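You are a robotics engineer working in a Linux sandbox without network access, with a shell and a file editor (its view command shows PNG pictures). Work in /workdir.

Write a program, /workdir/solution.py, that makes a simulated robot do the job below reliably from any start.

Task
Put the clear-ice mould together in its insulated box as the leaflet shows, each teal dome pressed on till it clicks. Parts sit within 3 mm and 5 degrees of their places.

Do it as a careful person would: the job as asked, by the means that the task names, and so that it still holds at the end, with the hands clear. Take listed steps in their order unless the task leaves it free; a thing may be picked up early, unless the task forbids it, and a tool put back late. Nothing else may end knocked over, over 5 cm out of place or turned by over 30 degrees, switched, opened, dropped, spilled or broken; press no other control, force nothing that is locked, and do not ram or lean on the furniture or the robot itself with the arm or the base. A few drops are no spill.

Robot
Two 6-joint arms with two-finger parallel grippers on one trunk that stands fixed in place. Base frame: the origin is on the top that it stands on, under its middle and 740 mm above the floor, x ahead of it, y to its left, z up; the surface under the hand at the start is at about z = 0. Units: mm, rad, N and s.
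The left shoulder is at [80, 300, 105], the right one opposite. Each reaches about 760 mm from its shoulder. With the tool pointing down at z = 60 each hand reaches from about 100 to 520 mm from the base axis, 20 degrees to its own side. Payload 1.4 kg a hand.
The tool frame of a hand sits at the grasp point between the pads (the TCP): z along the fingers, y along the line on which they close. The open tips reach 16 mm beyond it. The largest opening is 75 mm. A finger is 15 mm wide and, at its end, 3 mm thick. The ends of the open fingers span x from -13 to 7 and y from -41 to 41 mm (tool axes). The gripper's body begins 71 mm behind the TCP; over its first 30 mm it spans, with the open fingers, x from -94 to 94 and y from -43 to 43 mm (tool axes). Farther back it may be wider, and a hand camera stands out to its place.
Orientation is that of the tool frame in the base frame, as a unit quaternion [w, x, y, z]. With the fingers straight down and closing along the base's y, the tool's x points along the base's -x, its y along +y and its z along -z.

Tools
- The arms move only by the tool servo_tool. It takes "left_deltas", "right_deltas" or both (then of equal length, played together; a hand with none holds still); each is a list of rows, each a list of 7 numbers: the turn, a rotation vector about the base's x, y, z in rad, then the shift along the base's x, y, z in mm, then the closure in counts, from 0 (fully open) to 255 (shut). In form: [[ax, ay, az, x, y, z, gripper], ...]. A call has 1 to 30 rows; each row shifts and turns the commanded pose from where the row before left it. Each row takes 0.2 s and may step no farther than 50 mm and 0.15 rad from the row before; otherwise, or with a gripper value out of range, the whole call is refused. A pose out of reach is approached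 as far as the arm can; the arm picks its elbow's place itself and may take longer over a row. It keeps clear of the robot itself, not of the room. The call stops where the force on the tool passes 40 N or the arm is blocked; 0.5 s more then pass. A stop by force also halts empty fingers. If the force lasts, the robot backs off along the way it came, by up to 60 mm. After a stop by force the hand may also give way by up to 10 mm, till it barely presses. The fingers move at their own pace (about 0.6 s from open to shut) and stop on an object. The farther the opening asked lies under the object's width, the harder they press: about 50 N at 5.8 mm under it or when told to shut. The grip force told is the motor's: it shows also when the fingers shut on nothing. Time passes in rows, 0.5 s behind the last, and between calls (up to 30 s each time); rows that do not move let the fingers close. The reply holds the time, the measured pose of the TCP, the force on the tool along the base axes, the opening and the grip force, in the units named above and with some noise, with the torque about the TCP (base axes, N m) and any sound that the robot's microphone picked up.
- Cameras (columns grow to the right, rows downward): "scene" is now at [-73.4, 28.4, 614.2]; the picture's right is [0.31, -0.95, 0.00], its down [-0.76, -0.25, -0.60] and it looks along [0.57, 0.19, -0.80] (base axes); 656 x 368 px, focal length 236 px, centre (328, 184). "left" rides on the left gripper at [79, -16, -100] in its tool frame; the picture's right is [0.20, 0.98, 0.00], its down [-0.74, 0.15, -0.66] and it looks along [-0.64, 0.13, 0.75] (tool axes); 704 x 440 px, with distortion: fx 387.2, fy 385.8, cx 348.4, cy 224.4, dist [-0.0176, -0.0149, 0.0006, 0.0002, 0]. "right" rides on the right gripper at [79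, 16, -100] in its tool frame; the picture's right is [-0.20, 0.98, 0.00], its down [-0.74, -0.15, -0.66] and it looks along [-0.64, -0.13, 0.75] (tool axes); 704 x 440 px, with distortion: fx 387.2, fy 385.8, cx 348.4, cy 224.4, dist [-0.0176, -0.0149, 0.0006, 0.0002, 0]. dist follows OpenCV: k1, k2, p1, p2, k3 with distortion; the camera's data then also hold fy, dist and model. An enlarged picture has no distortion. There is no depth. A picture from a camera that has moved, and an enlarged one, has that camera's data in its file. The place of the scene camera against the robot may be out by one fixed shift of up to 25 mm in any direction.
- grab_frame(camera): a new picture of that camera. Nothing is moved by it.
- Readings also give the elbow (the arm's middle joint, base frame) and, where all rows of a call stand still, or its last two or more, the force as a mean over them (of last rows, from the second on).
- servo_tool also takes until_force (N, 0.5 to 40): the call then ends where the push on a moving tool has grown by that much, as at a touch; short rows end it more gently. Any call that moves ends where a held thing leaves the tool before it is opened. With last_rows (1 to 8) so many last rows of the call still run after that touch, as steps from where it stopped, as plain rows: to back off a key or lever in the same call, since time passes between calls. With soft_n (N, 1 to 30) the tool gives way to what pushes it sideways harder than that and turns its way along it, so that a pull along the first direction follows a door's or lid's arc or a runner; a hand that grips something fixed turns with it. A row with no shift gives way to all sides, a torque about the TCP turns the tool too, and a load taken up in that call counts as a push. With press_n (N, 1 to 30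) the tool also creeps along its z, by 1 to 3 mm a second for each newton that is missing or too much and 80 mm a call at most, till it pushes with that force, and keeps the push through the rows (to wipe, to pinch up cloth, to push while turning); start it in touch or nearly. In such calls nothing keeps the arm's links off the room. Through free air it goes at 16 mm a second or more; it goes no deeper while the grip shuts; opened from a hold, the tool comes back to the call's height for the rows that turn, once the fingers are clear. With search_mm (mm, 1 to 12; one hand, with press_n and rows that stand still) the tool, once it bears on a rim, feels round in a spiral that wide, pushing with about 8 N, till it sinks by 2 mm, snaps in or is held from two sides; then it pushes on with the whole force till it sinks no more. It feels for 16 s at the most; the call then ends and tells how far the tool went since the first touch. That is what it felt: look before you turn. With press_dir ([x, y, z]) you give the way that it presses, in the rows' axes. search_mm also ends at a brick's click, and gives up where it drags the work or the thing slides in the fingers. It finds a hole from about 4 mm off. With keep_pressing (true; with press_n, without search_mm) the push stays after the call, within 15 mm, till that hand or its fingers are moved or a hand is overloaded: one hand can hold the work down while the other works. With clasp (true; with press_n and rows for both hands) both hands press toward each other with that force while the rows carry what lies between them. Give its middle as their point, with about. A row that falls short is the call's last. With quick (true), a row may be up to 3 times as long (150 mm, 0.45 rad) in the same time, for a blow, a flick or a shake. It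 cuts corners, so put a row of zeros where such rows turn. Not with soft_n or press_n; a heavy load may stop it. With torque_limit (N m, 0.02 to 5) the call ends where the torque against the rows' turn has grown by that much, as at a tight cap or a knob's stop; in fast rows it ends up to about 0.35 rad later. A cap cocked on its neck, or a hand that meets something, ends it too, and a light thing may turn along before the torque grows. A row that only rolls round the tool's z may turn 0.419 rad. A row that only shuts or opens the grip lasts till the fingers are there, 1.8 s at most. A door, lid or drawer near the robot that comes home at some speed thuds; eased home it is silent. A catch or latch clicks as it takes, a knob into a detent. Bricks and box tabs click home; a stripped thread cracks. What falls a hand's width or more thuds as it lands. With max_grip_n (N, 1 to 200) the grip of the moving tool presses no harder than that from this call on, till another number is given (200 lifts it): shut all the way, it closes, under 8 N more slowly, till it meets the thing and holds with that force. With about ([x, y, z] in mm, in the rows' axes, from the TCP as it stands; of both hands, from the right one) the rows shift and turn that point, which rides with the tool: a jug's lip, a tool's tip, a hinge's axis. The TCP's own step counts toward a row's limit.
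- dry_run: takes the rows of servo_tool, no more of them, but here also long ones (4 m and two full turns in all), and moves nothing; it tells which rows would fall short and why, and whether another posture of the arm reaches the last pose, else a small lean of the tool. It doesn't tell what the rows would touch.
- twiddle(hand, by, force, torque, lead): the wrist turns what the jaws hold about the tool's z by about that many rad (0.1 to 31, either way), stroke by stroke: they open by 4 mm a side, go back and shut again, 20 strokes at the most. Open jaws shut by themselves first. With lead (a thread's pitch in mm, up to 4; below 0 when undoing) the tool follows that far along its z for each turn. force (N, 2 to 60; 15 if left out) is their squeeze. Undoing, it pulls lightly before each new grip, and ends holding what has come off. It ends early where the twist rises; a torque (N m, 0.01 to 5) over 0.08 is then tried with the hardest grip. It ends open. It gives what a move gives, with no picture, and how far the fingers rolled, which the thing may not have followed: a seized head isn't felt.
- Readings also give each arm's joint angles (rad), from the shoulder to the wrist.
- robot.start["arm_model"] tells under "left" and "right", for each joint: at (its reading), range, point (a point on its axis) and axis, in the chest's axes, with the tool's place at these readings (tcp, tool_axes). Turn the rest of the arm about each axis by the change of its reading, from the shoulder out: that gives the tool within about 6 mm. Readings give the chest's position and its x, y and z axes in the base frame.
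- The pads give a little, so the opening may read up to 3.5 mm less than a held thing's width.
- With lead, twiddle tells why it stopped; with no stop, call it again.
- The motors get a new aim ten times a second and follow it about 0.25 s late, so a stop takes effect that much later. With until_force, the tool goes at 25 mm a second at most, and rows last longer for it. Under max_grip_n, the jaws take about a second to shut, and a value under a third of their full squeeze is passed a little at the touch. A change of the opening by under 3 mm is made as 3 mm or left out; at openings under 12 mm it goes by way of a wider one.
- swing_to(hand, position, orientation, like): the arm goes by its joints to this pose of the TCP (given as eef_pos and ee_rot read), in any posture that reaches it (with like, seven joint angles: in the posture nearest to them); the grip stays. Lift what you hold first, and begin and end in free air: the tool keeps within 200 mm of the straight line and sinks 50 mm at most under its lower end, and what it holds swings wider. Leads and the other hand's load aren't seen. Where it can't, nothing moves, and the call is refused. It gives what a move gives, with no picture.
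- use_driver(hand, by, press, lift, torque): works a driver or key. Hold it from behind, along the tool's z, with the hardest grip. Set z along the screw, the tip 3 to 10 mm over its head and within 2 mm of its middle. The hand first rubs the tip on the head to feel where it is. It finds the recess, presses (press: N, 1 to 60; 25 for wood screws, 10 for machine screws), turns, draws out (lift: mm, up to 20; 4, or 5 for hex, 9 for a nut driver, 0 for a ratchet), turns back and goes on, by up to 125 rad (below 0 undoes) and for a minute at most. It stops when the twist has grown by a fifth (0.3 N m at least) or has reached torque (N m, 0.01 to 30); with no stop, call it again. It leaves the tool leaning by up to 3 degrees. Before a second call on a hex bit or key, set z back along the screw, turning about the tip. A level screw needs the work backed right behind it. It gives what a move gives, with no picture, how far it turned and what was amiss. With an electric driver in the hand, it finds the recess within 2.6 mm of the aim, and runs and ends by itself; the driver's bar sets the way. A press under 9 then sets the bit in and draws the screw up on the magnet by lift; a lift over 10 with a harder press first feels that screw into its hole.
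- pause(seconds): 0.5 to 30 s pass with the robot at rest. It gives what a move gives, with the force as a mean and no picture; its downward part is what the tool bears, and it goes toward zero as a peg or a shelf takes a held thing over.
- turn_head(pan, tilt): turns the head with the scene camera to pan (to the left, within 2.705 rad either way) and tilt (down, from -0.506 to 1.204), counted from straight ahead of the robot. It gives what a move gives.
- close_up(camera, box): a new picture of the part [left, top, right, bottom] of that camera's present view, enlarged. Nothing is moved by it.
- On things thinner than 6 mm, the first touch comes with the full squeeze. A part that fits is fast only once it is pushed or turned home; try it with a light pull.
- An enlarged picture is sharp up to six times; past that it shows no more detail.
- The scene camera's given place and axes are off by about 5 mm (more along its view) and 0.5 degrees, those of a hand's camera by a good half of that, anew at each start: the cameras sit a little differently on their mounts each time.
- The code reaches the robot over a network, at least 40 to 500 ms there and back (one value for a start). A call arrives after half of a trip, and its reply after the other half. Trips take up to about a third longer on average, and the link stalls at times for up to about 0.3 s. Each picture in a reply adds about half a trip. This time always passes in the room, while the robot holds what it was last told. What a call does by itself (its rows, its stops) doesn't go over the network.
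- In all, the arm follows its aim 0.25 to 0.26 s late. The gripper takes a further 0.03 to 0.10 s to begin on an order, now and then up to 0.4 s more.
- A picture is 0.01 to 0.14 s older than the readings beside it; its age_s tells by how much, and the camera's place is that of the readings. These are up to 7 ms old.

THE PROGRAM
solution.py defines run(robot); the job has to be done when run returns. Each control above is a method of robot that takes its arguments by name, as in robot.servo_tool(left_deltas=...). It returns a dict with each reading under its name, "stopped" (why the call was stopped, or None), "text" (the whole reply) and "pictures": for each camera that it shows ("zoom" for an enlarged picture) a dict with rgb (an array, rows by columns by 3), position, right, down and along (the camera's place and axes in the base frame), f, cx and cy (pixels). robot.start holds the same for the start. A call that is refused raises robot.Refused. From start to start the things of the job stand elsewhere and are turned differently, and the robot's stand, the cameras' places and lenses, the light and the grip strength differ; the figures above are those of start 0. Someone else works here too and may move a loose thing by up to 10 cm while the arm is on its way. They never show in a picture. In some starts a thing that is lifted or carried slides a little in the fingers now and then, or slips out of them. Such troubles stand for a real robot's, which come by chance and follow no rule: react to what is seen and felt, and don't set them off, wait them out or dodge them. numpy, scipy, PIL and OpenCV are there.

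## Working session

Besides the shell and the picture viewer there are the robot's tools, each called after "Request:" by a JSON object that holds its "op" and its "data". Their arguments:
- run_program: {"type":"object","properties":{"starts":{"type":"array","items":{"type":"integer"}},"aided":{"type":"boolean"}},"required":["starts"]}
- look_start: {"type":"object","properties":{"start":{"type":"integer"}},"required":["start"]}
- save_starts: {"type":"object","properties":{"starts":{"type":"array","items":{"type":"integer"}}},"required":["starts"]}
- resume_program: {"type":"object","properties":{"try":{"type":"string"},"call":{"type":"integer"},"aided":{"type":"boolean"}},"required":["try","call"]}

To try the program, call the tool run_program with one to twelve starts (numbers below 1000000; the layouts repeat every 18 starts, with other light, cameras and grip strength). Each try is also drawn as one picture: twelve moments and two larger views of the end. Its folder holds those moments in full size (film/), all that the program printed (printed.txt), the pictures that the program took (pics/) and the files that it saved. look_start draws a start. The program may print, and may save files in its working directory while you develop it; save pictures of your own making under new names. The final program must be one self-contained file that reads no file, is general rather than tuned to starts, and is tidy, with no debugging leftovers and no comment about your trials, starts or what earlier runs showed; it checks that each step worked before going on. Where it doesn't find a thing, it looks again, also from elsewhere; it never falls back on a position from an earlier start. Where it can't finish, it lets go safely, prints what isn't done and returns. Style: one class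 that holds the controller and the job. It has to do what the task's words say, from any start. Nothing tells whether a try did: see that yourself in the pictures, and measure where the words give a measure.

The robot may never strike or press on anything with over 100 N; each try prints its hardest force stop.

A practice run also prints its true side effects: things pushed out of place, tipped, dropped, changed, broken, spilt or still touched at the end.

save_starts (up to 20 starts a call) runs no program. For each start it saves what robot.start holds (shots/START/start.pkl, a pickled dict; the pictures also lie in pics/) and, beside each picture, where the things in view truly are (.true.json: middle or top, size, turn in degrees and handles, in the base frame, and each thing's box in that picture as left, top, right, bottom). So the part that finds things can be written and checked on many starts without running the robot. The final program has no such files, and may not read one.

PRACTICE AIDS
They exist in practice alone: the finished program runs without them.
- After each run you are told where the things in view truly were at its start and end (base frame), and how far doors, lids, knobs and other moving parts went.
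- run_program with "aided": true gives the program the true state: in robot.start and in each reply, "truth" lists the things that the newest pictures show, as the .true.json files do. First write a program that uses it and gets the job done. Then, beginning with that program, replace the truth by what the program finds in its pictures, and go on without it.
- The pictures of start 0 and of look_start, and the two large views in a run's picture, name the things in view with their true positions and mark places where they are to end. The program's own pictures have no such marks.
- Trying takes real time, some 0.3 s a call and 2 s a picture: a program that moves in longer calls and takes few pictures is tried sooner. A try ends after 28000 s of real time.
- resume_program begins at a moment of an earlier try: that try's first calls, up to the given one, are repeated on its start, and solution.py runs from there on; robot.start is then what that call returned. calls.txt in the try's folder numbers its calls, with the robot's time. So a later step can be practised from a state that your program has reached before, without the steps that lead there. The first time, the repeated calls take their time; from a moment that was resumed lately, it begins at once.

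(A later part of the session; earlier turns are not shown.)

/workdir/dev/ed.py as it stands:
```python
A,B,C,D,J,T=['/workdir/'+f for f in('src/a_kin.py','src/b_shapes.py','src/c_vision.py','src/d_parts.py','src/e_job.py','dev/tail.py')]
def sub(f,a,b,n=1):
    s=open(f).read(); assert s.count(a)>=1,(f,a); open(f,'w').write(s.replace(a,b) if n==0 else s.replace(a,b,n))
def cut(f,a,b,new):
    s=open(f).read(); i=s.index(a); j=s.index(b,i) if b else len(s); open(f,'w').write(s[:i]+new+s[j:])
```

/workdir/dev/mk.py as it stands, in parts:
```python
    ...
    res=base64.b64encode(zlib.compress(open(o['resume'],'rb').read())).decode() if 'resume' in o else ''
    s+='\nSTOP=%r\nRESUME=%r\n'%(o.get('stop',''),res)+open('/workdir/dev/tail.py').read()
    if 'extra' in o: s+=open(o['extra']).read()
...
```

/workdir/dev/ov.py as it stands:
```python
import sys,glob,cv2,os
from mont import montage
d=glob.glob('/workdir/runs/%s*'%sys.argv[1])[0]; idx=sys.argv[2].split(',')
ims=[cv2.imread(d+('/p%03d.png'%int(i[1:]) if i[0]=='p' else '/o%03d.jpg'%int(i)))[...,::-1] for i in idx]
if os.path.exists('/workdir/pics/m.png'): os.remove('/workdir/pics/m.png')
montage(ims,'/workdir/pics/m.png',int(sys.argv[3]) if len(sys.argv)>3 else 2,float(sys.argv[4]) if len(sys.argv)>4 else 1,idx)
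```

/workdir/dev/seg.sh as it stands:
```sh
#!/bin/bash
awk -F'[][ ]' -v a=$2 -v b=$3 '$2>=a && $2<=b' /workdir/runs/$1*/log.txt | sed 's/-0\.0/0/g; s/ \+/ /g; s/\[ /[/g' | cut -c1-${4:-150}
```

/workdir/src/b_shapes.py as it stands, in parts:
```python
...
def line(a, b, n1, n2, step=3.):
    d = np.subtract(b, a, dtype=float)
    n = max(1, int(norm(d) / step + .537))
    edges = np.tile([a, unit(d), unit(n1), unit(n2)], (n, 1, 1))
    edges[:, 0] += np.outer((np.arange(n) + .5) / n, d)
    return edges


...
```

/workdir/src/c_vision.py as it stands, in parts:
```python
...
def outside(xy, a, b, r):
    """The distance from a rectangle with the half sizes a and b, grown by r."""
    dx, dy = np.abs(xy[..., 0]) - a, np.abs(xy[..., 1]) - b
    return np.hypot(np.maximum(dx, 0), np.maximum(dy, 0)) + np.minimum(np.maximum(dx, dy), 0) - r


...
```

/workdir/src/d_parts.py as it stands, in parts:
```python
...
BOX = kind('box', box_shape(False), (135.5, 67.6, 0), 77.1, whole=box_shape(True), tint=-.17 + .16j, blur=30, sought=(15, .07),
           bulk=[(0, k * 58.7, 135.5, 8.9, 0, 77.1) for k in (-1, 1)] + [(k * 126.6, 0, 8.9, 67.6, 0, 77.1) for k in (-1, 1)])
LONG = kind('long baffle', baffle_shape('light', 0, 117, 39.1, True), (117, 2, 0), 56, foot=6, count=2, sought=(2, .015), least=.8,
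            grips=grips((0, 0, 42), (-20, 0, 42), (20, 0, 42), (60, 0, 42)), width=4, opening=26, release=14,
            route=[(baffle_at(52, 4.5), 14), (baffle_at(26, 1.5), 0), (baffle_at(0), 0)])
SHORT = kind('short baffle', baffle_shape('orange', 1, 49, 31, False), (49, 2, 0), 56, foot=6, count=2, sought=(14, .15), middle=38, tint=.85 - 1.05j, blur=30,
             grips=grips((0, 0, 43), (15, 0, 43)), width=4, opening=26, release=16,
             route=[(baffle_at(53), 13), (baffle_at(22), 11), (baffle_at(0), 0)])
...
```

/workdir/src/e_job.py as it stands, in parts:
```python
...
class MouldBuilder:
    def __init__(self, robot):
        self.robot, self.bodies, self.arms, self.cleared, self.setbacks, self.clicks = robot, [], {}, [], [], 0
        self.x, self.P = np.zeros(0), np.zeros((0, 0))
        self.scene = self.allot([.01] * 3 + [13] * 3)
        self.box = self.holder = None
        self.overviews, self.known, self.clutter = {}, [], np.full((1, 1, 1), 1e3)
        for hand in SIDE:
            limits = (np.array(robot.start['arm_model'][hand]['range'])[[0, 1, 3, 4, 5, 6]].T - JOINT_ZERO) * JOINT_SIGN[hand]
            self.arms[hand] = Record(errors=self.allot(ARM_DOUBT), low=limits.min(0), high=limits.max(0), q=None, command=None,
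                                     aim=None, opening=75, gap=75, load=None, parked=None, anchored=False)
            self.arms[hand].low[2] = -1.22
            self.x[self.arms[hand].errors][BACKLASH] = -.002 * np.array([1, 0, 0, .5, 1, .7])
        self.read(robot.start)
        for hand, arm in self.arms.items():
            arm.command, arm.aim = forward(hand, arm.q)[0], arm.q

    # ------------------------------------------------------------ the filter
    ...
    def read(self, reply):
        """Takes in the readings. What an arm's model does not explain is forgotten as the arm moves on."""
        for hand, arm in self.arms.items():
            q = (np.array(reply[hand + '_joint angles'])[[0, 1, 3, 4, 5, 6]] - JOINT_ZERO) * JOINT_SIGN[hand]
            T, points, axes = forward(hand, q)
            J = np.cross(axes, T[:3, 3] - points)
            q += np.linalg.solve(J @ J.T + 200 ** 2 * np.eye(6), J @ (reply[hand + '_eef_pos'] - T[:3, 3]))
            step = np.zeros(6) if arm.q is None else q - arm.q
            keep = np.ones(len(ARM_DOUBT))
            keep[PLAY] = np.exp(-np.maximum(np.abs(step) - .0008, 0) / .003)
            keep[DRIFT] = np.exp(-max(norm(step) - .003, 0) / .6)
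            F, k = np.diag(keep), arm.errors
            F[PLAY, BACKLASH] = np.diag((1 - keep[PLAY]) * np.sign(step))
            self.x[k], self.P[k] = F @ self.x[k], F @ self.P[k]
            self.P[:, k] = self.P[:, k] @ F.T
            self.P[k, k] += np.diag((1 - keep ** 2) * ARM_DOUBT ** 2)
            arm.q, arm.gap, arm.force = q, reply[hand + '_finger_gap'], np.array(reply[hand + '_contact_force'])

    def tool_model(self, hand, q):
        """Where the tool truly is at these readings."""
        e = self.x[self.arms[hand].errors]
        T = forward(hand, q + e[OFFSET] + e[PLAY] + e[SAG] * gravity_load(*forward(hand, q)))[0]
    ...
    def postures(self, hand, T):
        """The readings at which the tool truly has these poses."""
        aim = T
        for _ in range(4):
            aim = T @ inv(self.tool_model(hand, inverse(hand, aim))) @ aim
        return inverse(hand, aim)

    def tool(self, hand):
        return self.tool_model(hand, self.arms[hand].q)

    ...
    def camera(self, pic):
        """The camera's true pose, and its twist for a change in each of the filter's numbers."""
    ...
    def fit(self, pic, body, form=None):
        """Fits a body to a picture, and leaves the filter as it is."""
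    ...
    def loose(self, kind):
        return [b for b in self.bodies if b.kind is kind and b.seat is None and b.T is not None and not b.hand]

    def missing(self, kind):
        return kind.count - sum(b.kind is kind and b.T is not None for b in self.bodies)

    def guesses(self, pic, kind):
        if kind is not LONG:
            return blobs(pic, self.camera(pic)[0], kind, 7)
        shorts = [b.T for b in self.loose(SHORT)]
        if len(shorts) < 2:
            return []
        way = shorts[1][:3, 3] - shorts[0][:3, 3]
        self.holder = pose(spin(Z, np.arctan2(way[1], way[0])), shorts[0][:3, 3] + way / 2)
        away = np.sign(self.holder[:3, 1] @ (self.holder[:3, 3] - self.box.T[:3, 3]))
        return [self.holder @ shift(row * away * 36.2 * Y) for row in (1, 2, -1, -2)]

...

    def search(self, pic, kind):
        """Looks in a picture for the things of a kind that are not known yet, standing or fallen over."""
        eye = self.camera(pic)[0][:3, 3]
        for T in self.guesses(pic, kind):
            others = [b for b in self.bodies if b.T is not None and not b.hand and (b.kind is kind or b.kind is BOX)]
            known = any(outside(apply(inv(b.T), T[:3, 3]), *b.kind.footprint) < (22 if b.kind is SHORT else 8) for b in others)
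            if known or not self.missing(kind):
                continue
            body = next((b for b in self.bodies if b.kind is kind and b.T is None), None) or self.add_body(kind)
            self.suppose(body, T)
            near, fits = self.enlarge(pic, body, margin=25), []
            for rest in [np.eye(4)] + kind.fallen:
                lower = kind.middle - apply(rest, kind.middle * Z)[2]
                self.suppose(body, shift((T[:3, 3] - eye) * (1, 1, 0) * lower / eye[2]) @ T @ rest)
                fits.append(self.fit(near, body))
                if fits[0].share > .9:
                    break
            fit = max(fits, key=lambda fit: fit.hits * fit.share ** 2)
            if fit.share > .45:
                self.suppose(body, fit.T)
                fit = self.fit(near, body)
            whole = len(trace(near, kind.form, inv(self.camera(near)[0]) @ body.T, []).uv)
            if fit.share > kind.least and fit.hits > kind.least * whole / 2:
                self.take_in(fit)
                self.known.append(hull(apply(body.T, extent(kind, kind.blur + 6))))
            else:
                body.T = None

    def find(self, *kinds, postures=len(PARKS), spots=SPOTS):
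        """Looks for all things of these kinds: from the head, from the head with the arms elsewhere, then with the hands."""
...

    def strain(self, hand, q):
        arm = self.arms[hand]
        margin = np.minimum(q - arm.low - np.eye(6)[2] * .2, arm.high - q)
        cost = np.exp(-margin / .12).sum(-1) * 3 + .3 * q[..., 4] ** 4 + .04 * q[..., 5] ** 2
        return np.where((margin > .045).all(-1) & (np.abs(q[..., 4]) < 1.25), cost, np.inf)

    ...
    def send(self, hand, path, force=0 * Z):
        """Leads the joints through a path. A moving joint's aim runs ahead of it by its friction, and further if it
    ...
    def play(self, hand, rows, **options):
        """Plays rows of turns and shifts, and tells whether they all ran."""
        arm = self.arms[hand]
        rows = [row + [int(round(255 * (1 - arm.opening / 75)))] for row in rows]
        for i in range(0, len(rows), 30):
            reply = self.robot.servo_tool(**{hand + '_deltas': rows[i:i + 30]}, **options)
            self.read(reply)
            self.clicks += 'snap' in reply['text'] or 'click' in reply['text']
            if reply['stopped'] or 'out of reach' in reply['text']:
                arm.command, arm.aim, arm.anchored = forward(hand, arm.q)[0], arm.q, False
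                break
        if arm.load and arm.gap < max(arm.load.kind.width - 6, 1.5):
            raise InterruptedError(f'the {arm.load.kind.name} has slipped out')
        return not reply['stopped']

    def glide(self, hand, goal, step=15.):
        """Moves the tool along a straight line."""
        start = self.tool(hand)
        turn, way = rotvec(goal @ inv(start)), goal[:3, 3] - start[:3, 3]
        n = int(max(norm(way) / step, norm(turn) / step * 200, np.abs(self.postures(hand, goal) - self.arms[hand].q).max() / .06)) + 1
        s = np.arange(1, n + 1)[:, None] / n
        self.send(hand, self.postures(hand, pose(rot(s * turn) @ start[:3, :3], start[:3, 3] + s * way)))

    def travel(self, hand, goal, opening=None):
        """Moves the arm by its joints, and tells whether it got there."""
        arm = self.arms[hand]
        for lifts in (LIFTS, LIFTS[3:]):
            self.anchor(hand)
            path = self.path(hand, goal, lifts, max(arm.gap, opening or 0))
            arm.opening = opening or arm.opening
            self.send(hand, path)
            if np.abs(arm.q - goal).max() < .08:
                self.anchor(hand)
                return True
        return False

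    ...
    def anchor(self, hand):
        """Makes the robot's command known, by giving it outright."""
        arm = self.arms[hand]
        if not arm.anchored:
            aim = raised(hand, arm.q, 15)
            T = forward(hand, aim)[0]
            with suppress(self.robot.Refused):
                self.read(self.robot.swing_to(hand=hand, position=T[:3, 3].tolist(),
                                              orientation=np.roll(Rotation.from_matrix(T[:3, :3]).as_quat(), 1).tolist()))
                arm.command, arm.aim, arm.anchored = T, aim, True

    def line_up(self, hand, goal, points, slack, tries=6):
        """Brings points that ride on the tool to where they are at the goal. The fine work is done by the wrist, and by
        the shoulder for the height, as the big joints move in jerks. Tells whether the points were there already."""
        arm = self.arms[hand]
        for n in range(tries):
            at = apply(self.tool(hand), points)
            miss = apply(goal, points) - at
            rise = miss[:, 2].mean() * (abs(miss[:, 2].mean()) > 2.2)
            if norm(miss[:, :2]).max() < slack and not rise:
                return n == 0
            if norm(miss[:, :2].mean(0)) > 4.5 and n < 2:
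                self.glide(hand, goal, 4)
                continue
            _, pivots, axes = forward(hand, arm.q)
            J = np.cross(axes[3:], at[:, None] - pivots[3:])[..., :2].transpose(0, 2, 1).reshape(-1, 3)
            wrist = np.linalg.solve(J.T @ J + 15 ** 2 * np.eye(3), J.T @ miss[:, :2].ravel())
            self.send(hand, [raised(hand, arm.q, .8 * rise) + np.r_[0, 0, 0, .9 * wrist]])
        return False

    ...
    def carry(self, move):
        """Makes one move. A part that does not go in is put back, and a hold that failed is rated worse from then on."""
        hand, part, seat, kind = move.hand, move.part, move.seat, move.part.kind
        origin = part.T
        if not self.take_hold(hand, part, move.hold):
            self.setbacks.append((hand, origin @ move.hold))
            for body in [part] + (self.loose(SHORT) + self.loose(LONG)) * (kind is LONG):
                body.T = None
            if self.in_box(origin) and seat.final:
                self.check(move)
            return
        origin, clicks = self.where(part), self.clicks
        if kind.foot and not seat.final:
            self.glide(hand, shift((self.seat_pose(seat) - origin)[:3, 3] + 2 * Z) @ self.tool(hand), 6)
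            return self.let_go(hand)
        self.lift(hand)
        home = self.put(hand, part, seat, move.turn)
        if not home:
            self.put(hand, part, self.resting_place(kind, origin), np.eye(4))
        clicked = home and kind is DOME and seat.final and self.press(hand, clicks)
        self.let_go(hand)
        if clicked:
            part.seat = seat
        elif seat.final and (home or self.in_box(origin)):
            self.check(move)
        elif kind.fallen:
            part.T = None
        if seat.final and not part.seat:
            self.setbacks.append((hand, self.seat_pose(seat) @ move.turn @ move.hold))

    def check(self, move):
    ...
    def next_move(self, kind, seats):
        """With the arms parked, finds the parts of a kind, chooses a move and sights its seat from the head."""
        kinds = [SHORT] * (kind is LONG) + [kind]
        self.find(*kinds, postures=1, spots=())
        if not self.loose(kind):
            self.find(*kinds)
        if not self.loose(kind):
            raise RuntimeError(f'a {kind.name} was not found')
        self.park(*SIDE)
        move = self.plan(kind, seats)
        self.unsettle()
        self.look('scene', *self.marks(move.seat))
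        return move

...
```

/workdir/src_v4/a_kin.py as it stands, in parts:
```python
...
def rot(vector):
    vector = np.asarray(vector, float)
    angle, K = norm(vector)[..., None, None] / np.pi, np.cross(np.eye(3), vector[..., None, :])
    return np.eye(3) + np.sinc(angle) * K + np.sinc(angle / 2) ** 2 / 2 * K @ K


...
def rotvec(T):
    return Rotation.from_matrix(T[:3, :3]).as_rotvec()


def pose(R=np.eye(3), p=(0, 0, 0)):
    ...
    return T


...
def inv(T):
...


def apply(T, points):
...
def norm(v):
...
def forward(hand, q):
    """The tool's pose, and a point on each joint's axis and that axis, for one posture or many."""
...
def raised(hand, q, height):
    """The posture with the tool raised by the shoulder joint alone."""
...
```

```bash
cd /workdir; cat src/c_vision.py; cd dev; python3 ov.py 019_start43 8,9,p8 3 0.8
```

```text
# ---------------------------------------------------------------- pictures

COLOURS = {'light': (.33, .34, .33), 'teal': (-1, .6, .4), 'blue': (-1, 0, 1), 'yellow': (-.3, 1.2, -1.2), 'orange': (1.3, -1.6, 0)}


def picture(camera, data):
    axes = ortho(np.array([data['right'], data['down'], data['along']], float).T)
    return Record(camera=camera, rgb=data['rgb'], size=np.array(data['rgb'].shape[1::-1]), told=pose(axes, data['position']),
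                  f=np.array([data['f'], data.get('fy', data['f'])]), centre=np.array([data['cx'], data['cy']]) - .5,
                  dist=np.array(data.get('dist', np.zeros(5))), planes={})


def plane(pic, colour):
    if colour not in pic.planes:
        pic.planes[colour] = cv2.GaussianBlur(pic.rgb.astype(np.float32) @ np.float32(COLOURS[colour]), (0, 0), .7)
    return pic.planes[colour]


def project(pic, points):
    x, y = np.moveaxis(points[..., :2] / np.maximum(points[..., 2:], 1), -1, 0)
    k1, k2, p1, p2, _ = pic.dist
    r2 = np.minimum(x * x + y * y, 2)
    gain = 1 + k1 * r2 + k2 * r2 * r2
    bent = np.stack([x * gain + 2 * p1 * x * y + p2 * (r2 + 2 * x * x), y * gain + p1 * (r2 + 2 * y * y) + 2 * p2 * x * y], -1)
    return bent * pic.f + pic.centre


def in_view(pic, points, border=3):
    uv = project(pic, points)
    return (points[..., 2] > 20) & (uv > border).all(-1) & (uv < pic.size - 1 - border).all(-1)


def sample(image, uv):
    uv = uv.astype(np.float32)
    return cv2.remap(image, uv[..., 0], uv[..., 1], cv2.INTER_LINEAR, borderMode=cv2.BORDER_REPLICATE)


def trace(pic, form, T, cover):
    """The visible outline of a shape whose pose in the camera is T, thinned out evenly in the picture."""
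    o = outline(form, inv(T)[:3, 3], pic.told[2, :3] @ T[:3, :3])
    C = apply(T, o.points)
    uv = project(pic, C)
    step = project(pic, apply(T, o.points + .2 * o.along)) - uv
    normal = unit(np.c_[step[:, 1], -step[:, 0]])
    normal *= -np.sign((normal * (project(pic, apply(T, o.points + .2 * o.inward)) - uv)).sum(1))[:, None]
    seen = o.seen & in_view(pic, C) & (norm(step) * C[:, 2] > .03 * pic.f[0])
    seen[seen] = ~hidden(C[seen], np.zeros(3), cover)
    i = np.flatnonzero(seen)
    i = i[np.sort(np.unique(np.c_[uv[i] // 3, np.round(normal[i] * 1.2)], axis=0, return_index=True)[1])]
    return Record(index=i, points=o.points[i], uv=uv[i], normal=normal[i], tone=o.tone[i], weight=np.where(o.inner[i], .35, 1),
                  colour=np.where(o.crease[i], 'light', form.colour), sigma=np.hypot(.45, .12 * pic.f[0] / C[i, 2]))


def find_edges(pic, t, reach):
    """Adds to a trace the three best edges across each of its points."""
    offsets = np.arange(-reach - 1, reach + 1.01, .5)
    slope = np.zeros((len(t.uv), len(offsets)), np.float32)
    for colour in set(t.colour):
        k = t.colour == colour
        normal = t.normal[k, None]
        for side, way, _ in corners((-1.2, 0, 1.2), (-1, 1), (0,)):
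            at = t.uv[k, None] + side * normal[..., ::-1] * (-1, 1) + (offsets + .6 * way)[:, None] * normal
            slope[k] -= way / 3.6 * sample(plane(pic, colour), at)
    slope = np.where(t.tone[:, None] == 0, np.abs(slope), slope * t.tone[:, None])
    a, b, c = slope[:, :-2], slope[:, 1:-1], slope[:, 2:]
    peak = np.where((b >= a) & (b > c) & (b > 1.6), b, 0)
    peak[peak < .2 * peak.max(1, keepdims=True)] = 0
    best = np.argsort(-peak, 1)[:, :3]
    t.strength, skew, curve = (np.take_along_axis(m, best, 1) for m in (peak, a - c, a - 2 * b + c))
    t.found = offsets[1:-1][best] + .25 * skew / np.minimum(curve, -1e-6) * (t.strength > 0)


def misfit(pic, t, T, soft):
    """How far each point lies from its edge (px), its weight, and the derivative by a twist of the shape."""
    C = apply(T, t.points)
    error = ((project(pic, C) - t.uv) * t.normal).sum(1)[:, None] - t.found
    scale = np.hypot(soft, 2 * t.sigma)
    best = (np.sqrt(t.strength) / (1 + (error / scale[:, None]) ** 2)).argmax(1)[:, None]
    error, strength = (np.take_along_axis(m, best, 1)[:, 0] for m in (error, t.strength))
    weight = np.minimum(strength / 5, 1) / (1 + (1.6 * error / scale) ** 2) ** 2 / (t.sigma ** 2 + soft ** 2 / 4)
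    t.hit = (strength > 0) & (np.abs(error) < 2.2 * t.sigma)
    m = t.normal * pic.f / C[:, 2:]
    G = np.c_[m, -(m * C[:, :2]).sum(1) / C[:, 2]] @ T[:3, :3]
    return error, weight, np.c_[np.cross(t.points, G), G]


def point_motion(pic, T, points, root):
    """How the points move in the picture with each of the twists in root."""
    uv = project(pic, apply(T, points))
    return np.stack([project(pic, apply(T @ twist(.01 * x), points)) - uv for x in root.T], -1) / .01


def coarse_guesses(pic, t, motion, count):
    """The best of many trial poses, laid out along the ways in which the outline is least certain."""
    across = (motion * t.normal[..., None]).sum(1)
    _, spread, ways = np.linalg.svd(motion.reshape(-1, 6) / np.sqrt(len(across)), full_matrices=False)
    cell = max(2., spread[0] / 7, (spread[:3].prod() / 60) ** (1 / 3))
    grids = [np.arange(-n, n + 1) * cell / s for s in spread[:4] for n in [int(3.3 * s / cell)]]
    trials = np.stack(np.meshgrid(*grids), -1).reshape(-1, 4)
    trials = trials[norm(trials) < 3.4] @ ways[:4]
    keep = np.arange(0, len(across), len(across) // 140 + 1)
    score = np.zeros(len(trials))
    for colour in set(t.colour[keep]):
        k = keep[t.colour[keep] == colour]
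        image = cv2.GaussianBlur(plane(pic, colour), (0, 0), .45 * cell)
        slopes = np.dstack([cv2.Sobel(image, -1, 1, 0), cv2.Sobel(image, -1, 0, 1)]) * cell / 16
        at = t.uv[k, None] + np.einsum('pij,tj->pti', motion[k], trials)
        g = np.concatenate([sample(slopes, at[:, i:i + 20000]) for i in range(0, len(trials), 20000)], 1)
        size = norm(g)
        agree = -(g * t.normal[k, None]).sum(-1) / (size + 1e-6)
        agree = np.where(t.tone[k, None] == 0, np.abs(agree), np.maximum(agree * t.tone[k, None], 0))
        score += (agree ** 6 * size / (size + 4) * ((at > 0) & (at < pic.size)).all(-1)).sum(0)
    score *= 1 - .012 * norm(trials) ** 2
    guesses = []
    for _ in range(count):
        guesses.append(trials[score.argmax()])
        score[norm((trials - guesses[-1]) @ ways.T * spread) < 2.5 * cell] = 0
    return guesses, cell


def fit_outline(pic, form, T, covariance, cover):
    """Fits the pose T of a shape in the camera to the picture. The prior is the covariance of a twist of the shape.

    Returns the share of the outline that was found and, if any was, the twist and the information on it in units of the prior's root.
    """
    root = np.linalg.cholesky(covariance)
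    t = trace(pic, form, T, cover)
    fits = [Record(share=0, hits=0, points=len(t.uv), u=np.zeros(6))]
    if len(t.uv) < 12:
        return fits[0]
    motion = point_motion(pic, T, t.points, root)
    doubt = np.sqrt((motion ** 2).sum() / len(t.uv))
    gain = max(1, np.sqrt(pic.f[0] / 400))
    guesses, first = [np.zeros(6)], 3 * doubt + 3
    if doubt > 2.5:
        guesses, cell = coarse_guesses(pic, t, motion, 3)
        first = 2.5 * cell + 2
    for u in guesses:
        for reach in [r for r in (first, first / 2) if r > 5 * gain] + [4 * gain, 2.5 * gain]:
            t = trace(pic, form, T @ twist(root @ u), cover)
            if len(t.uv) < 12:
                break
            find_edges(pic, t, reach)
            for soft in reach * np.array([.6, .45, .3, .2, .1]) * (reach > 3 * gain):
                error, weight, J = misfit(pic, t, T @ twist(root @ u), soft)
                J, weight = J @ root, weight * min(.3, 50 / len(weight))
                information = np.eye(6) + J.T @ (weight[:, None] * J)
                u = u - np.linalg.solve(information, u + J.T @ (weight * error))
        if len(t.uv) >= 12 and t.hit.sum() >= 16 and u @ u < 30:
            fits.append(Record(share=np.average(t.hit, weights=t.weight), hits=t.hit.sum(), points=len(t.uv), u=u,
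                               information=information - np.eye(6), root=root, trace=t))
    return max(fits, key=lambda fit: fit.hits * fit.share * (1 - .015 * fit.u @ fit.u))


def tints(pic):
    """Each pixel's log brightness and its tint, log(red / green) + i log(blue / green), both against the grey table's."""
    logs = np.log(pic.rgb.astype(np.float32) + 8)
    chroma = logs[..., 0] - logs[..., 1] + 1j * (logs[..., 2] - logs[..., 1])
    grey = (np.abs(chroma) < .15) & (pic.rgb[..., 1] > 70)
    grey.flat[0] = True
    return logs[..., 1] - np.median(logs[..., 1][grey]), chroma - chroma[grey].mean()


def likeness(pic, tint):
    """How much each pixel has of a tint. The tint 0 is white."""
    light, chroma = tints(pic)
    if tint == 0:
        return np.clip((light - .15) / .25, 0, 1) * np.exp(-(np.abs(chroma) / .2) ** 2)
    ratio = chroma / tint
    return np.clip(np.minimum(ratio.real / .3 - 1, 5.5 - ratio.real / .4), 0, 1) * np.exp(-(ratio.imag * abs(tint) / .13) ** 2)


CELL = 10.
VOXELS = np.stack(np.meshgrid(np.arange(-100, 860, CELL), np.arange(-760, 860, CELL), np.arange(5, 150, CELL), indexing='ij'), -1)


def not_table(pic):
    """Marks the pixels that are darker, paler or more coloured than the table round them."""
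    light, chroma = tints(pic)
    grey = (np.abs(chroma) < .15) & (np.abs(light) < .45)
    around = cv2.medianBlur(np.uint8(200 * light * grey + 128), 71) / 200 - .64
    return cv2.dilate(np.float32((light < -.55) | (light > np.minimum(around + .18, .3)) | (np.abs(chroma) > .25)), np.ones((2, 2)))


def carve(views):
    """The voxels that may be filled. A view is a picture, the camera's pose and the solids that are known to hide things."""
    voxels = VOXELS.reshape(len(VOXELS), -1, 3)
    points = [apply(inv(camera), voxels) for _, camera, _ in views]
    seen = np.array([in_view(pic, p) for (pic, _, _), p in zip(views, points)])
    other = np.array([sample(not_table(pic), project(pic, p)) > .4 for (pic, _, _), p in zip(views, points)])
    doubtful = (seen & other).any(0)
    for shown, (_, camera, solids) in zip(seen, views):
        shown[doubtful] &= ~hidden(voxels[doubtful], camera[:3, 3], solids)
    return (seen.any(0) & (other | ~seen).all(0)).reshape(VOXELS.shape[:3])


def distance_field(filled):
    """The distance from the things that stand in the filled voxels. From above a flat thing can't be told from a tall
    one that hides as much of the table, so they are taken to be about half as tall as they might be."""
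    heights = np.cumprod(filled, 2).sum(2)
    heights = np.minimum(heights, .45 * ndimage.maximum_filter(heights, 9))
    solid = np.arange(30) + .5 < heights[..., None]
    solid[0, 0, 0] = True
    return CELL * (ndimage.distance_transform_edt(~solid) - ndimage.distance_transform_edt(solid) + solid - .5)


def outside(xy, a, b, r):
    """The distance from a rectangle with the half sizes a and b, grown by r."""
    dx, dy = np.abs(xy[..., 0]) - a, np.abs(xy[..., 1]) - b
    return np.hypot(np.maximum(dx, 0), np.maximum(dy, 0)) + np.minimum(np.maximum(dx, dy), 0) - r


def clearance(points, blocks):
    """The distance from the nearest of some upright blocks: rows of x, y, yaw, half length, half width, radius and top."""
    clear = np.full(points.shape[:-1], np.inf)
    for x, y, yaw, a, b, r, top in blocks:
        aside, above = outside((points[..., :2] - (x, y)) @ spin(Z, yaw)[:2, :2], a, b, r), points[..., 2] - top
        clear = np.minimum(clear, np.hypot(np.maximum(aside, 0), np.maximum(above, 0)) + np.minimum(np.maximum(aside, above), 0))
    return clear


def blobs(pic, camera, kind, count):
    """The likeliest poses of things of a kind, from their colour and size in a plan view. Their y points toward the robot."""
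    cell = 3.
    grid = np.stack(np.meshgrid(np.arange(-60, 780, cell), np.arange(-640, 840, cell), [kind.foot + kind.middle]), -1)[:, :, 0]
    points = apply(inv(camera), grid)
    plan = sample(likeness(pic, kind.tint).astype(np.float32), project(pic, points)) * in_view(pic, points)
    a, b, r = kind.footprint
    n = int((np.hypot(a, b) + r + kind.blur + 12) / cell)
    patch = np.stack(np.meshgrid(*[np.arange(-n, n + 1) * cell] * 2), -1)
    yaws = np.arange(0, np.pi, np.pi / 30) if a else [0.]
    scores = []
    for yaw in yaws:
        local = patch @ spin(Z, yaw)[:2, :2]
        d = outside(local, a, b, r)
        hole = np.any([norm(local - (x, 0)) < 25 for x in kind.holes] + [np.zeros(d.shape, bool)], 0)
        inner, outer = (d < 1.5) & ~hole, (d > kind.blur) & (d < kind.blur + 12) | hole
        scores.append(cv2.filter2D(plan, -1, np.float32(inner / inner.sum() - outer / outer.sum()), borderType=cv2.BORDER_CONSTANT))
    score, turn = np.max(scores, 0), np.argmax(scores, 0)
    found = []
    while len(found) < count and score.max() > .15:
        i = np.unravel_index(score.argmax(), score.shape)
        R = spin(Z, yaws[turn[i]])
        found.append(pose(R @ spin(Z, np.pi * (R[:, 1] @ grid[i] > 0)), (*grid[i][:2], kind.foot)))
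        score[norm(grid - grid[i]) < .8 * a + 1.5 * r + 10] = 0
    return found
```

View /workdir/pics/m.png

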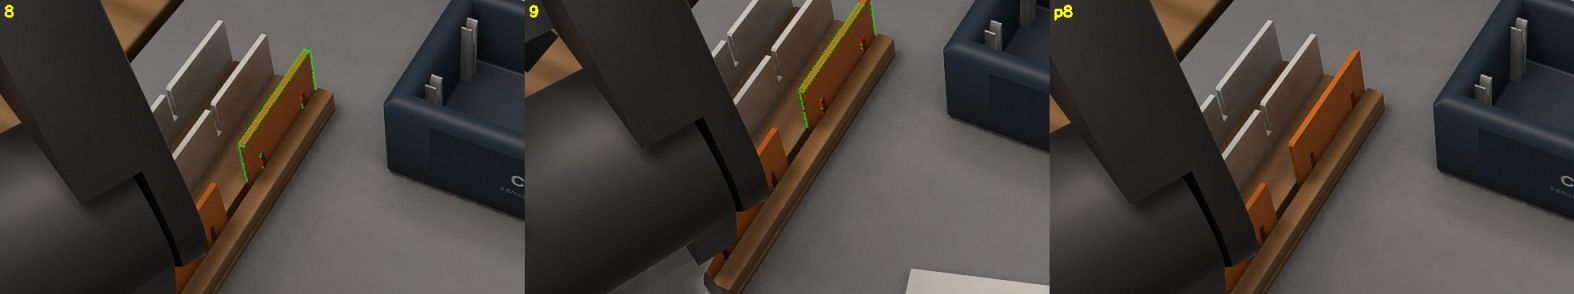

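```bash
cd /workdir; cp -r src src_v5; cat > /tmp/e1.py <<'E'
import sys; sys.path.insert(0,'/workdir/dev')
from ed import *
# stops reset both arms' commands
sub(J,"""        self.read(robot.start)
        for hand, arm in self.arms.items():
            arm.command, arm.aim = forward(hand, arm.q)[0], arm.q
""","""        self.read(robot.start)
""")
sub(J,'''        """Takes in the readings. What an arm's model does not explain is forgotten as the arm moves on."""
''','''        """Takes in the readings. What an arm's model does not explain is forgotten as the arm moves on.
        After a stop, the robot commands both arms from about where they stand."""
        halted = reply.get('stopped') or 'out of reach' in reply.get('text', '')
''')
sub(J,"""reply[hand + '_finger_gap'], np.array(reply[hand + '_contact_force'])
""","""reply[hand + '_finger_gap'], np.array(reply[hand + '_contact_force'])
            if halted or arm.command is None:
                arm.command, arm.aim, arm.anchored = forward(hand, q)[0], q, False
        return not halted
""")
cut(J,"""            self.read(reply)
            self.clicks +=""","""        if arm.load and arm.gap""","""            self.clicks += 'snap' in reply['text'] or 'click' in reply['text']
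            if not self.read(reply):
                break
""")
cut(J,"""                self.read(self.robot.swing_to(""","""    def line_up""","""                reply = self.robot.swing_to(hand=hand, position=T[:3, 3].tolist(),
                                            orientation=np.roll(Rotation.from_matrix(T[:3, :3]).as_quat(), 1).tolist())
                arm.command, arm.aim, arm.anchored = T, aim, True
                self.read(reply)

""")
cut(J,"    def glide(","    def travel(",'''    def glide(self, hand, goal, step=15.):
        """Moves the tool along a straight line. Where that is out of reach, the shoulder joint alone gives it the height."""
        arm, start = self.arms[hand], self.tool(hand)
        turn, way = rotvec(goal @ inv(start)), goal[:3, 3] - start[:3, 3]
        n = int(max(norm(way) / step, norm(turn) / step * 200, np.abs(self.postures(hand, goal) - arm.q).max() / .06)) + 1
        s = np.linspace(0, 1, n + 1)
        path = self.postures(hand, pose(rot(np.outer(s, turn)) @ start[:3, :3], start[:3, 3] + np.outer(s, way)))
        fine = np.flatnonzero((self.margins(hand, path, .1) > .012).all(1) | (s == 0))
        near = fine[np.abs(s[:, None] - s[fine]).argmin(1)]
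        self.send(hand, raised(hand, path[near], (s - s[near]) * way[2])[1:])

''')
cut(J,"    def strain(","        cost = np.exp(-margin",'''    def margins(self, hand, q, bend):
        """How far the joints are from their limits, with the elbow kept bent by so much more."""
        return np.minimum(q - self.arms[hand].low - np.eye(6)[2] * bend, self.arms[hand].high - q)

    def strain(self, hand, q):
        margin = self.margins(hand, q, .2)
''')
# duplicates
cut(J,"    def search(","            body = next((b for b in self.bodies if b.kind is kind and b.T is None)",'''    def taken(self, kind, T, without=None):
        """Tells whether this place is that of the box or of a known thing of this kind."""
        others = [b for b in self.bodies if b.T is not None and not b.hand and b is not without and (b.kind is kind or b.kind is BOX)]
        return any(outside(apply(inv(b.T), T[:3, 3]), *b.kind.footprint) < (22 if b.kind is SHORT else 8) for b in others)

    def search(self, pic, kind):
        """Looks in a picture for the things of a kind that are not known yet, standing or fallen over."""
        eye = self.camera(pic)[0][:3, 3]
        for T in self.guesses(pic, kind):
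            if self.taken(kind, T) or not self.missing(kind):
                continue
''')
sub(J,"if fit.share > kind.least and fit.hits > kind.least * whole / 2:","if fit.share > kind.least and fit.hits > kind.least * whole / 2 and not self.taken(kind, fit.T, body):")
sub(J,"""        if not self.loose(kind):
            self.find(*kinds)
""","""        if not self.loose(kind):
            self.forget(*kinds)
            self.find(*kinds)
""")
sub(J,"""    def guesses(self""","""    def forget(self, *kinds):
        for kind in kinds:
            for body in self.loose(kind):
                body.T = None

    def guesses(self""")
sub(J,"""            for body in [part] + (self.loose(SHORT) + self.loose(LONG)) * (kind is LONG):
                body.T = None
""","""            part.T = None
            if kind is LONG:
                self.forget(SHORT, LONG)
""")
E
python3 /tmp/e1.py; grep -n "arm.force\|\.force" src/*.py; dev/sum.sh 019_start27; dev/sum.sh 019_start30; dev/sum.sh 019_start45; dev/sum.sh 019_start23
```

```text
src/e_job.py:106:            arm.q, arm.gap, arm.force = q, reply[hand + '_finger_gap'], np.array(reply[hand + '_contact_force'])
== 019_start27
31 long l15: (0.5 0 0.3|0.3)
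72 long l9: (-0.6 -0.1 0|0.1)
103 short l21: (-0.2 0.5 0|0.2)
140 short l18: (-0.1 -0.3 0|0.2)
177 deck l0: (1.1 0.5 0.1|0.1)
219 cup r24: (0.2 -0.6 -0.2|0.4)
246 cup l9: (0.3 0.5 -0.2|0.6)
271 cup l24: (-0.3 0.1 -0.1|0.3)
296 dome r24: !snap@15
337 dome l15: PRESS-F@368 (0 0 0.2|0.1)
379 dome l15: !snap@13
406 dome l30: !snap@13
437 vent l21: (-0.2 -0.2 0|0.5)
461 vent l42: !None left hand out of reach, approached as far as the arm can !None left hand out of reach, approached as far as the arm can !None left hand out of reach, approached as far as the arm can !None left hand out of reach, approached as far as the arm can !None left hand out of reach, approached as far as the arm can nopick
480 vent l42: (-0.1 0.1 0|0.6)
526 vent r33: detour fallen
559 vent l30: fallen (-0.1 -0.3 0|0.1) end@588 985s
== 019_start30
57 long l27: (0.2 0.3 0.2|0.1)
102 long l24: (-0.3 -0.5 0.1|0.1)
132 short l24: (-0.2 -0.3 0|0.2)
162 short l30: (-0.1 0 0|0.1)
192 deck l6: (0.9 0.6 0.1|0.2)
218 cup l21: (0.1 0 -0.1|0.1)
244 cup l9: (0 0.4 -0.2|0.3)
266 cup l3: (0.8 -0.8 -0.2|0.8)
301 dome l18: !snap@17
344 dome l21: !snap@21
374 dome l9: PRESS-F@399 (0 -0.1 0.3|0.1)
409 dome l18: !snap@17
440 vent l21: (0.1 0 -0.1|0.5)
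481 vent l24: (0.1 -0.1 0|0.4)
512 vent l21: (0 0.1 -0.1|0.7) end@546 1012s
== 019_start45
31 long l15: (-0.4 -0.2 0.2|0.3)
66 long l6: (-0.3 -0.6 0|0.1)
114 short l21: (-0.3 0.4 0|0.2)
145 short l18: (-0.1 0.1 0|0.1)
174 deck l0: (1.2 0.4 -0.1|0.1)
203 cup r24: (0.3 0.3 -0.2|0.1)
228 cup l9: (-0.3 0.1 -0.1|0.5)
256 cup l24: (-0.5 -0.4 -0.1|0.2)
278 dome r24: !snap@15
323 dome l15: PRESS-F@357 (0 0 0.1|0.3)
368 dome l15: !snap@13
391 dome l30:
450 dome l30: !snap@13
481 vent l24: (0 0 0|0.7)
522 vent l42: !None left hand out of reach, approached as far as the arm can !None left hand out of reach, approached as far as the arm can !None left hand out of reach, approached as far as the arm can !None left hand out of reach, approached as far as the arm can !None left hand out of reach, approached as far as the arm can nopick
540 vent l42: (0.2 0 0.1|0.5)
572 vent r36: detour fallen
605 vent r30: fallen (0.1 0.1 -0.1|0.3) end@655 1151s
== 019_start23
31 long l36: (-0.3 0 0.2|0.3)
61 long l24: (-1.1 -0.3 0.1|0.1)
97 short l39: (-0.1 0.6 0.1|0.2)
132 short l30: (-0.1 0.6 0|0.3)
168 deck l21: (1.0 0.5 0.1|0.1)
202 cup r27: (-0.3 0.2 -0.1|0.4)
233 cup r18: (0.1 0.1 -0.3|0.5)
264 cup l18: !None left hand out of reach, approached as far as the arm can !None left hand out of reach, approached as far as the arm can !None left hand out of reach, approached as far as the arm can !None left hand out of reach, approached as far as the arm can !None left hand out of reach, approached as far as the arm can (-0.2 -0.9 -0.1|0.7)
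299 dome r24: !snap@20
333 dome r18: nopick
340 dome r21: !snap@13
370 dome r33: !snap@15
398 vent l30: (0.1 0.1 -0.1|0.8)
425 vent r27: (0 -0.1 0.1|0.9)
456 vent l27: (-0.1 -0.1 0|0.6) end@486 806s
```

```bash
cd /workdir; dev/seg.sh 019_start27 352 372 170; echo; dev/seg.sh 019_start30 384 401 170
```

```text
[352 554] move l 1 (400.5 149.2 100.1|1.9 -0.6 54.0) e [-0.3 -0.5 -0.1] eq [-1 0 -1 1 -2 1] F [-1 0 -1] gap 58.4 
[353 555] move l 1 (400.3 149.7 100.3|2.0 -0.7 54.1) e [-0.5 0.5 -0.1] eq [1 0 0 3 -3 0] F [1 0 -1] gap 58.4 
[354 556] move l 1 (400.4 149.8 100.1|2.0 -0.6 54.1) e [-0.4 0.3 -0.3] eq [1 0 0 2 -2 0] F [-1 1 -1] gap 58.4 
[355 556] o110 left box OK 0.99 85 of 86 u2 0.6 d [0. 0. 0.1] [0.1 -0. -0.1] (402.1 148.5 0.7|0.0 0.1 89.9)
[355 556] o110 left deck OK 0.95 157 of 165 u2 1.8 d [0. -0. 0.1] [0.4 0. 0.2] (401.3 149.7 73.1|0 0.1 90.0)
[355 556] o110 left cup FAIL 0.00/0.36 0 of 31 
[355 556] o110 left dome held OK 0.75 84 of 110 u2 0.1 d [-0. 0. -0.] [0. -0. 0.1] (400.4 149.3 100.2|2.0 -0.6 54.0)
[356 558] move l 1 (400.2 149.7 100.4|2.0 -0.6 54.1) e [-0.6 0.2 -0.1] eq [0 0 0 3 -3 0] F [-1 1 0] gap 58.4 
[357 559] move l 1 (400.5 149.4 100.4|1.9 -0.6 54.1) e [-0.3 -0.2 -0.1] eq [0 0 0 0 -2 1] F [0 0 0] gap 58.4 
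[358 559] o111 left box OK 0.99 85 of 86 u2 0.1 d [-0. 0. 0.] [-0. -0. 0.] (402.1 148.5 0.7|0.0 0.1 89.9)
[358 559] o111 left deck OK 0.94 153 of 162 u2 1.4 d [0. 0. 0.] [0.2 0. 0.2] (401.3 149.7 73.1|0 0.1 90.0)
[358 559] o111 left cup WIDE 0.00/0.84 35 of 48 u2 0.1 d [-0.3 0.2 0. ] [-0.5 0.4 0. ] (400.2 149.1 60.4|0.2 0.6 90.0)
[358 559] o111 left dome held OK 0.74/0.74 82 of 110 u2 0.0 d [-0. 0. -0.] [0. -0. 0.] (400.5 149.3 100.4|1.9 -0.6 54.0)
[359 562] move l 4 (400.6 149.7 91.3|3.4 -0.7 54.0) e [0.2 0.4 1.3] eq [1 -5 2 -2 0 -2] F [-1 1 2] gap 58.4 
[359 562] LOWER True
[359 562] PUT True
[360 563] move l 1 (400.7 148.3 89.4|3.6 -0.4 53.9) e [-0.3 -2. 5.5] eq [-2 -15 -4 0 -7 0] F [-3 2 10] gap 58.4 push 6
[361 564] move l 1 (400.6 148.2 88.1|3.7 -0.3 54.1) e [-0.1 -1.6 4.3] eq [1 -12 -3 -1 -10 2] F [-2 0 15] gap 58.4 push 10
[362 565] move l 1 (399.8 147.3 87.1|3.7 -0.1 54.5) e [-1.3 -3. 3.2] eq [-3 -9 -5 0 -14 12] F [-3 2 19] gap 58.4 push 13
[363 566] move l 1 (398.6 146.8 85.1|3.9 0.5 54.6) e [-1.9 -2.8 1.2] eq [1 -8 -2 -1 -24 12] F [-2 2 23] gap 58.4 push 17
[364 567] move l 1 (397.8 146.1 80.6|4.5 0.7 54.6) e [-2.8 -4.4 -3.5] eq [-3 3 1 -5 -28 12] F [-2 3 24] gap 58.4 push 21
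[365 568] move l 1 (398.5 144.5 84.4|3.5 1.7 54.7) e [-1.4 -4.3 0.5] eq [7 -10 -4 -7 -45 5] F [-1 2 21] gap 58.4 push 25
[366 569] move l 1 (396.8 144.9 77.9|4.6 1.9 54.7) e [-3.2 -4.8 -6.1] eq [4 4 2 -8 -49 5] F [-2 4 28] gap 58.4 push 28
[367 570] move l 1 (396.9 144.3 78.7|4.5 2.0 54.7) e [-3.2 -5.4 -5.3] eq [4 2 1 -8 -51 5] F [0 4 24] gap 58.4 push 32
[368 571] move l 1 (399.3 144.9 87.2|3.2 1.6 54.8) e [2.5 1.9 9. ] eq [4 -17 -9 4 11 2] F [-1 2 7] gap 58.4 push 4
[368 571] PRESS False
[369 572] move l 1 z 110.7 e [0.5 1.4 2.6] eq [1 -2 -5 7 7 2] F [-1 2 0] gap 58.4 
[370 574] grip 67 gap 67.3 dz 0.1
[371 575] move l 3 z 136.2 e [0. -0.2 1.6] eq [-1 -2 -3 4 1 -6] F [-2 2 -1] gap 67.3 
[372 577] move l 4 z 182.0 e [17. -13.7 2.9] eq [-1 -1 -9 -91 1 1] F [-2 2 -1] gap 67.3 
[372 577] LET_GO None

[384 719] move l 26 (463.1 397.4 119.8|-1.3 0.4 90.6) e [-1.2 -0.2 -0.2] eq [2 1 -3 7 -7 2] F [0 0 0] gap 58.2 
[385 719] o130 left box OK 1.00 69 of 69 u2 1.3 d [0. -0.1 0. ] [0.9 0.2 -0.4] (464.0 399.1 0.4|0 0.0 90.4)
[385 719] o130 left deck OK 0.99 145 of 147 u2 0.6 d [0. 0. 0.1] [-0.1 -0. -0.1] (464.2 399.1 72.5|-0.3 0.0 90.5)
[385 719] o130 left cup OK 0.72/0.83 76 of 97 u2 6.6 d [-0.1 0.1 0. ] [-0.9 0.6 0.3] (464.0 398.8 60.0|-0.1 0.1 90.6)
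[385 719] o130 left dome held OK 0.78 88 of 112 u2 0.3 d [0. -0.1 -0. ] [-0.9 -0. 0.8] (463.3 396.1 121.1|-1.3 0.4 90.6)
[386 722] move l 1 (465.5 398.1 105.1|0.7 0 90.6) e [1. -0.5 -0.7] eq [0 0 2 -5 -4 0] F [0 0 -1] gap 58.2 
[387 723] move l 1 (461.3 398.7 99.3|2.5 -0.2 90.7) e [-2.7 -0.2 -2.8] eq [0 7 1 11 1 1] F [-2 1 -1] gap 58.2 
[388 724] move l 1 (464.2 398.9 99.8|1.8 -0.2 90.7) e [0.4 -0.2 0.4] eq [0 -1 -1 -1 -2 1] F [0 0 0] gap 58.2 
[389 724] o131 left box OK 1.00 64 of 64 u2 0.2 d [-0.1 -0. 0. ] [0. -0.2 0.2] (464.0 399.2 0.4|0 0.0 90.4)
[389 724] o131 left deck OK 0.96 119 of 124 u2 0.8 d [0. 0. 0.1] [-0. 0. -0.] (464.2 399.1 72.5|-0.3 0.0 90.6)
[389 724] o131 left cup OK 0.77 42 of 55 u2 0.8 d [-0. 0.1 0. ] [-0.2 0. -0. ] (463.9 398.7 60.0|-0.1 0.3 90.6)
[389 724] o131 left dome held OK 0.83 94 of 114 u2 0.2 d [-0. 0.1 0. ] [-0. -0. 0.1] (464.1 398.9 99.7|1.9 -0.1 90.6)
[390 727] move l 4 (464.4 398.8 90.1|3.1 -0.1 90.6) e [0.6 -0.6 0.8] eq [-2 -2 1 -2 0 0] F [-1 0 1] gap 58.2 
[390 727] LOWER True
[390 727] PUT True
[391 729] move l 1 (464.2 398.5 86.8|3.5 0.1 90.6) e [-0.1 -0.5 4.5] eq [1 -13 2 -1 -5 0] F [-2 0 8] gap 58.2 push 6
[392 730] move l 1 (464.9 398.6 85.9|3.7 0.1 90.7) e [0.6 -0.4 3.6] eq [0 -6 -6 3 -4 2] F [-3 -1 13] gap 58.2 push 10
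[393 731] move l 1 (465.3 399.0 85.0|3.7 0.1 90.8) e [1.1 0.1 2.7] eq [2 -4 -6 1 -4 2] F [-2 -2 19] gap 58.2 push 13
[394 733] move l 1 (464.3 399.2 83.6|4.1 -0.1 90.9) e [0.4 -0.4 1.4] eq [-2 -2 -3 1 2 5] F [-2 0 21] gap 58.2 push 17
[395 734] move l 1 (463.5 399.3 81.5|4.4 0.0 90.9) e [-0.5 0. -0.8] eq [0 2 1 0 0 5] F [-1 -1 25] gap 58.2 push 21
[396 735] move l 1 (464.9 399.1 84.4|3.7 0.0 90.8) e [0.8 -0.3 1.9] eq [0 -5 -1 -3 -2 3] F [-1 0 20] gap 58.2 push 25
[397 737] move l 1 (463.3 398.8 77.5|5.0 0.1 90.9) e [-0.4 -0.5 -4.8] eq [0 12 0 1 -2 5] F [-3 0 27] gap 58.2 push 28
[398 738] move l 1 (463.8 398.3 79.2|4.6 0.2 90.9) e [-0. -1.1 -3.3] eq [-1 8 0 -1 -4 5] F [-2 0 26] gap 58.2 push 32
[399 740] move l 1 (465.0 399.6 87.6|3.2 -0.2 90.9) e [0.8 1.5 8.5] eq [1 -22 1 -5 7 0] F [-2 0 5] gap 58.2 push 4
[399 740] PRESS False
[400 741] move l 1 z 111.0 e [-0. 0.7 2. ] eq [0 -2 -3 3 6 0] F [1 0 1] gap 58.2 
[401 742] grip 67 gap 67.4 dz 0.1
```

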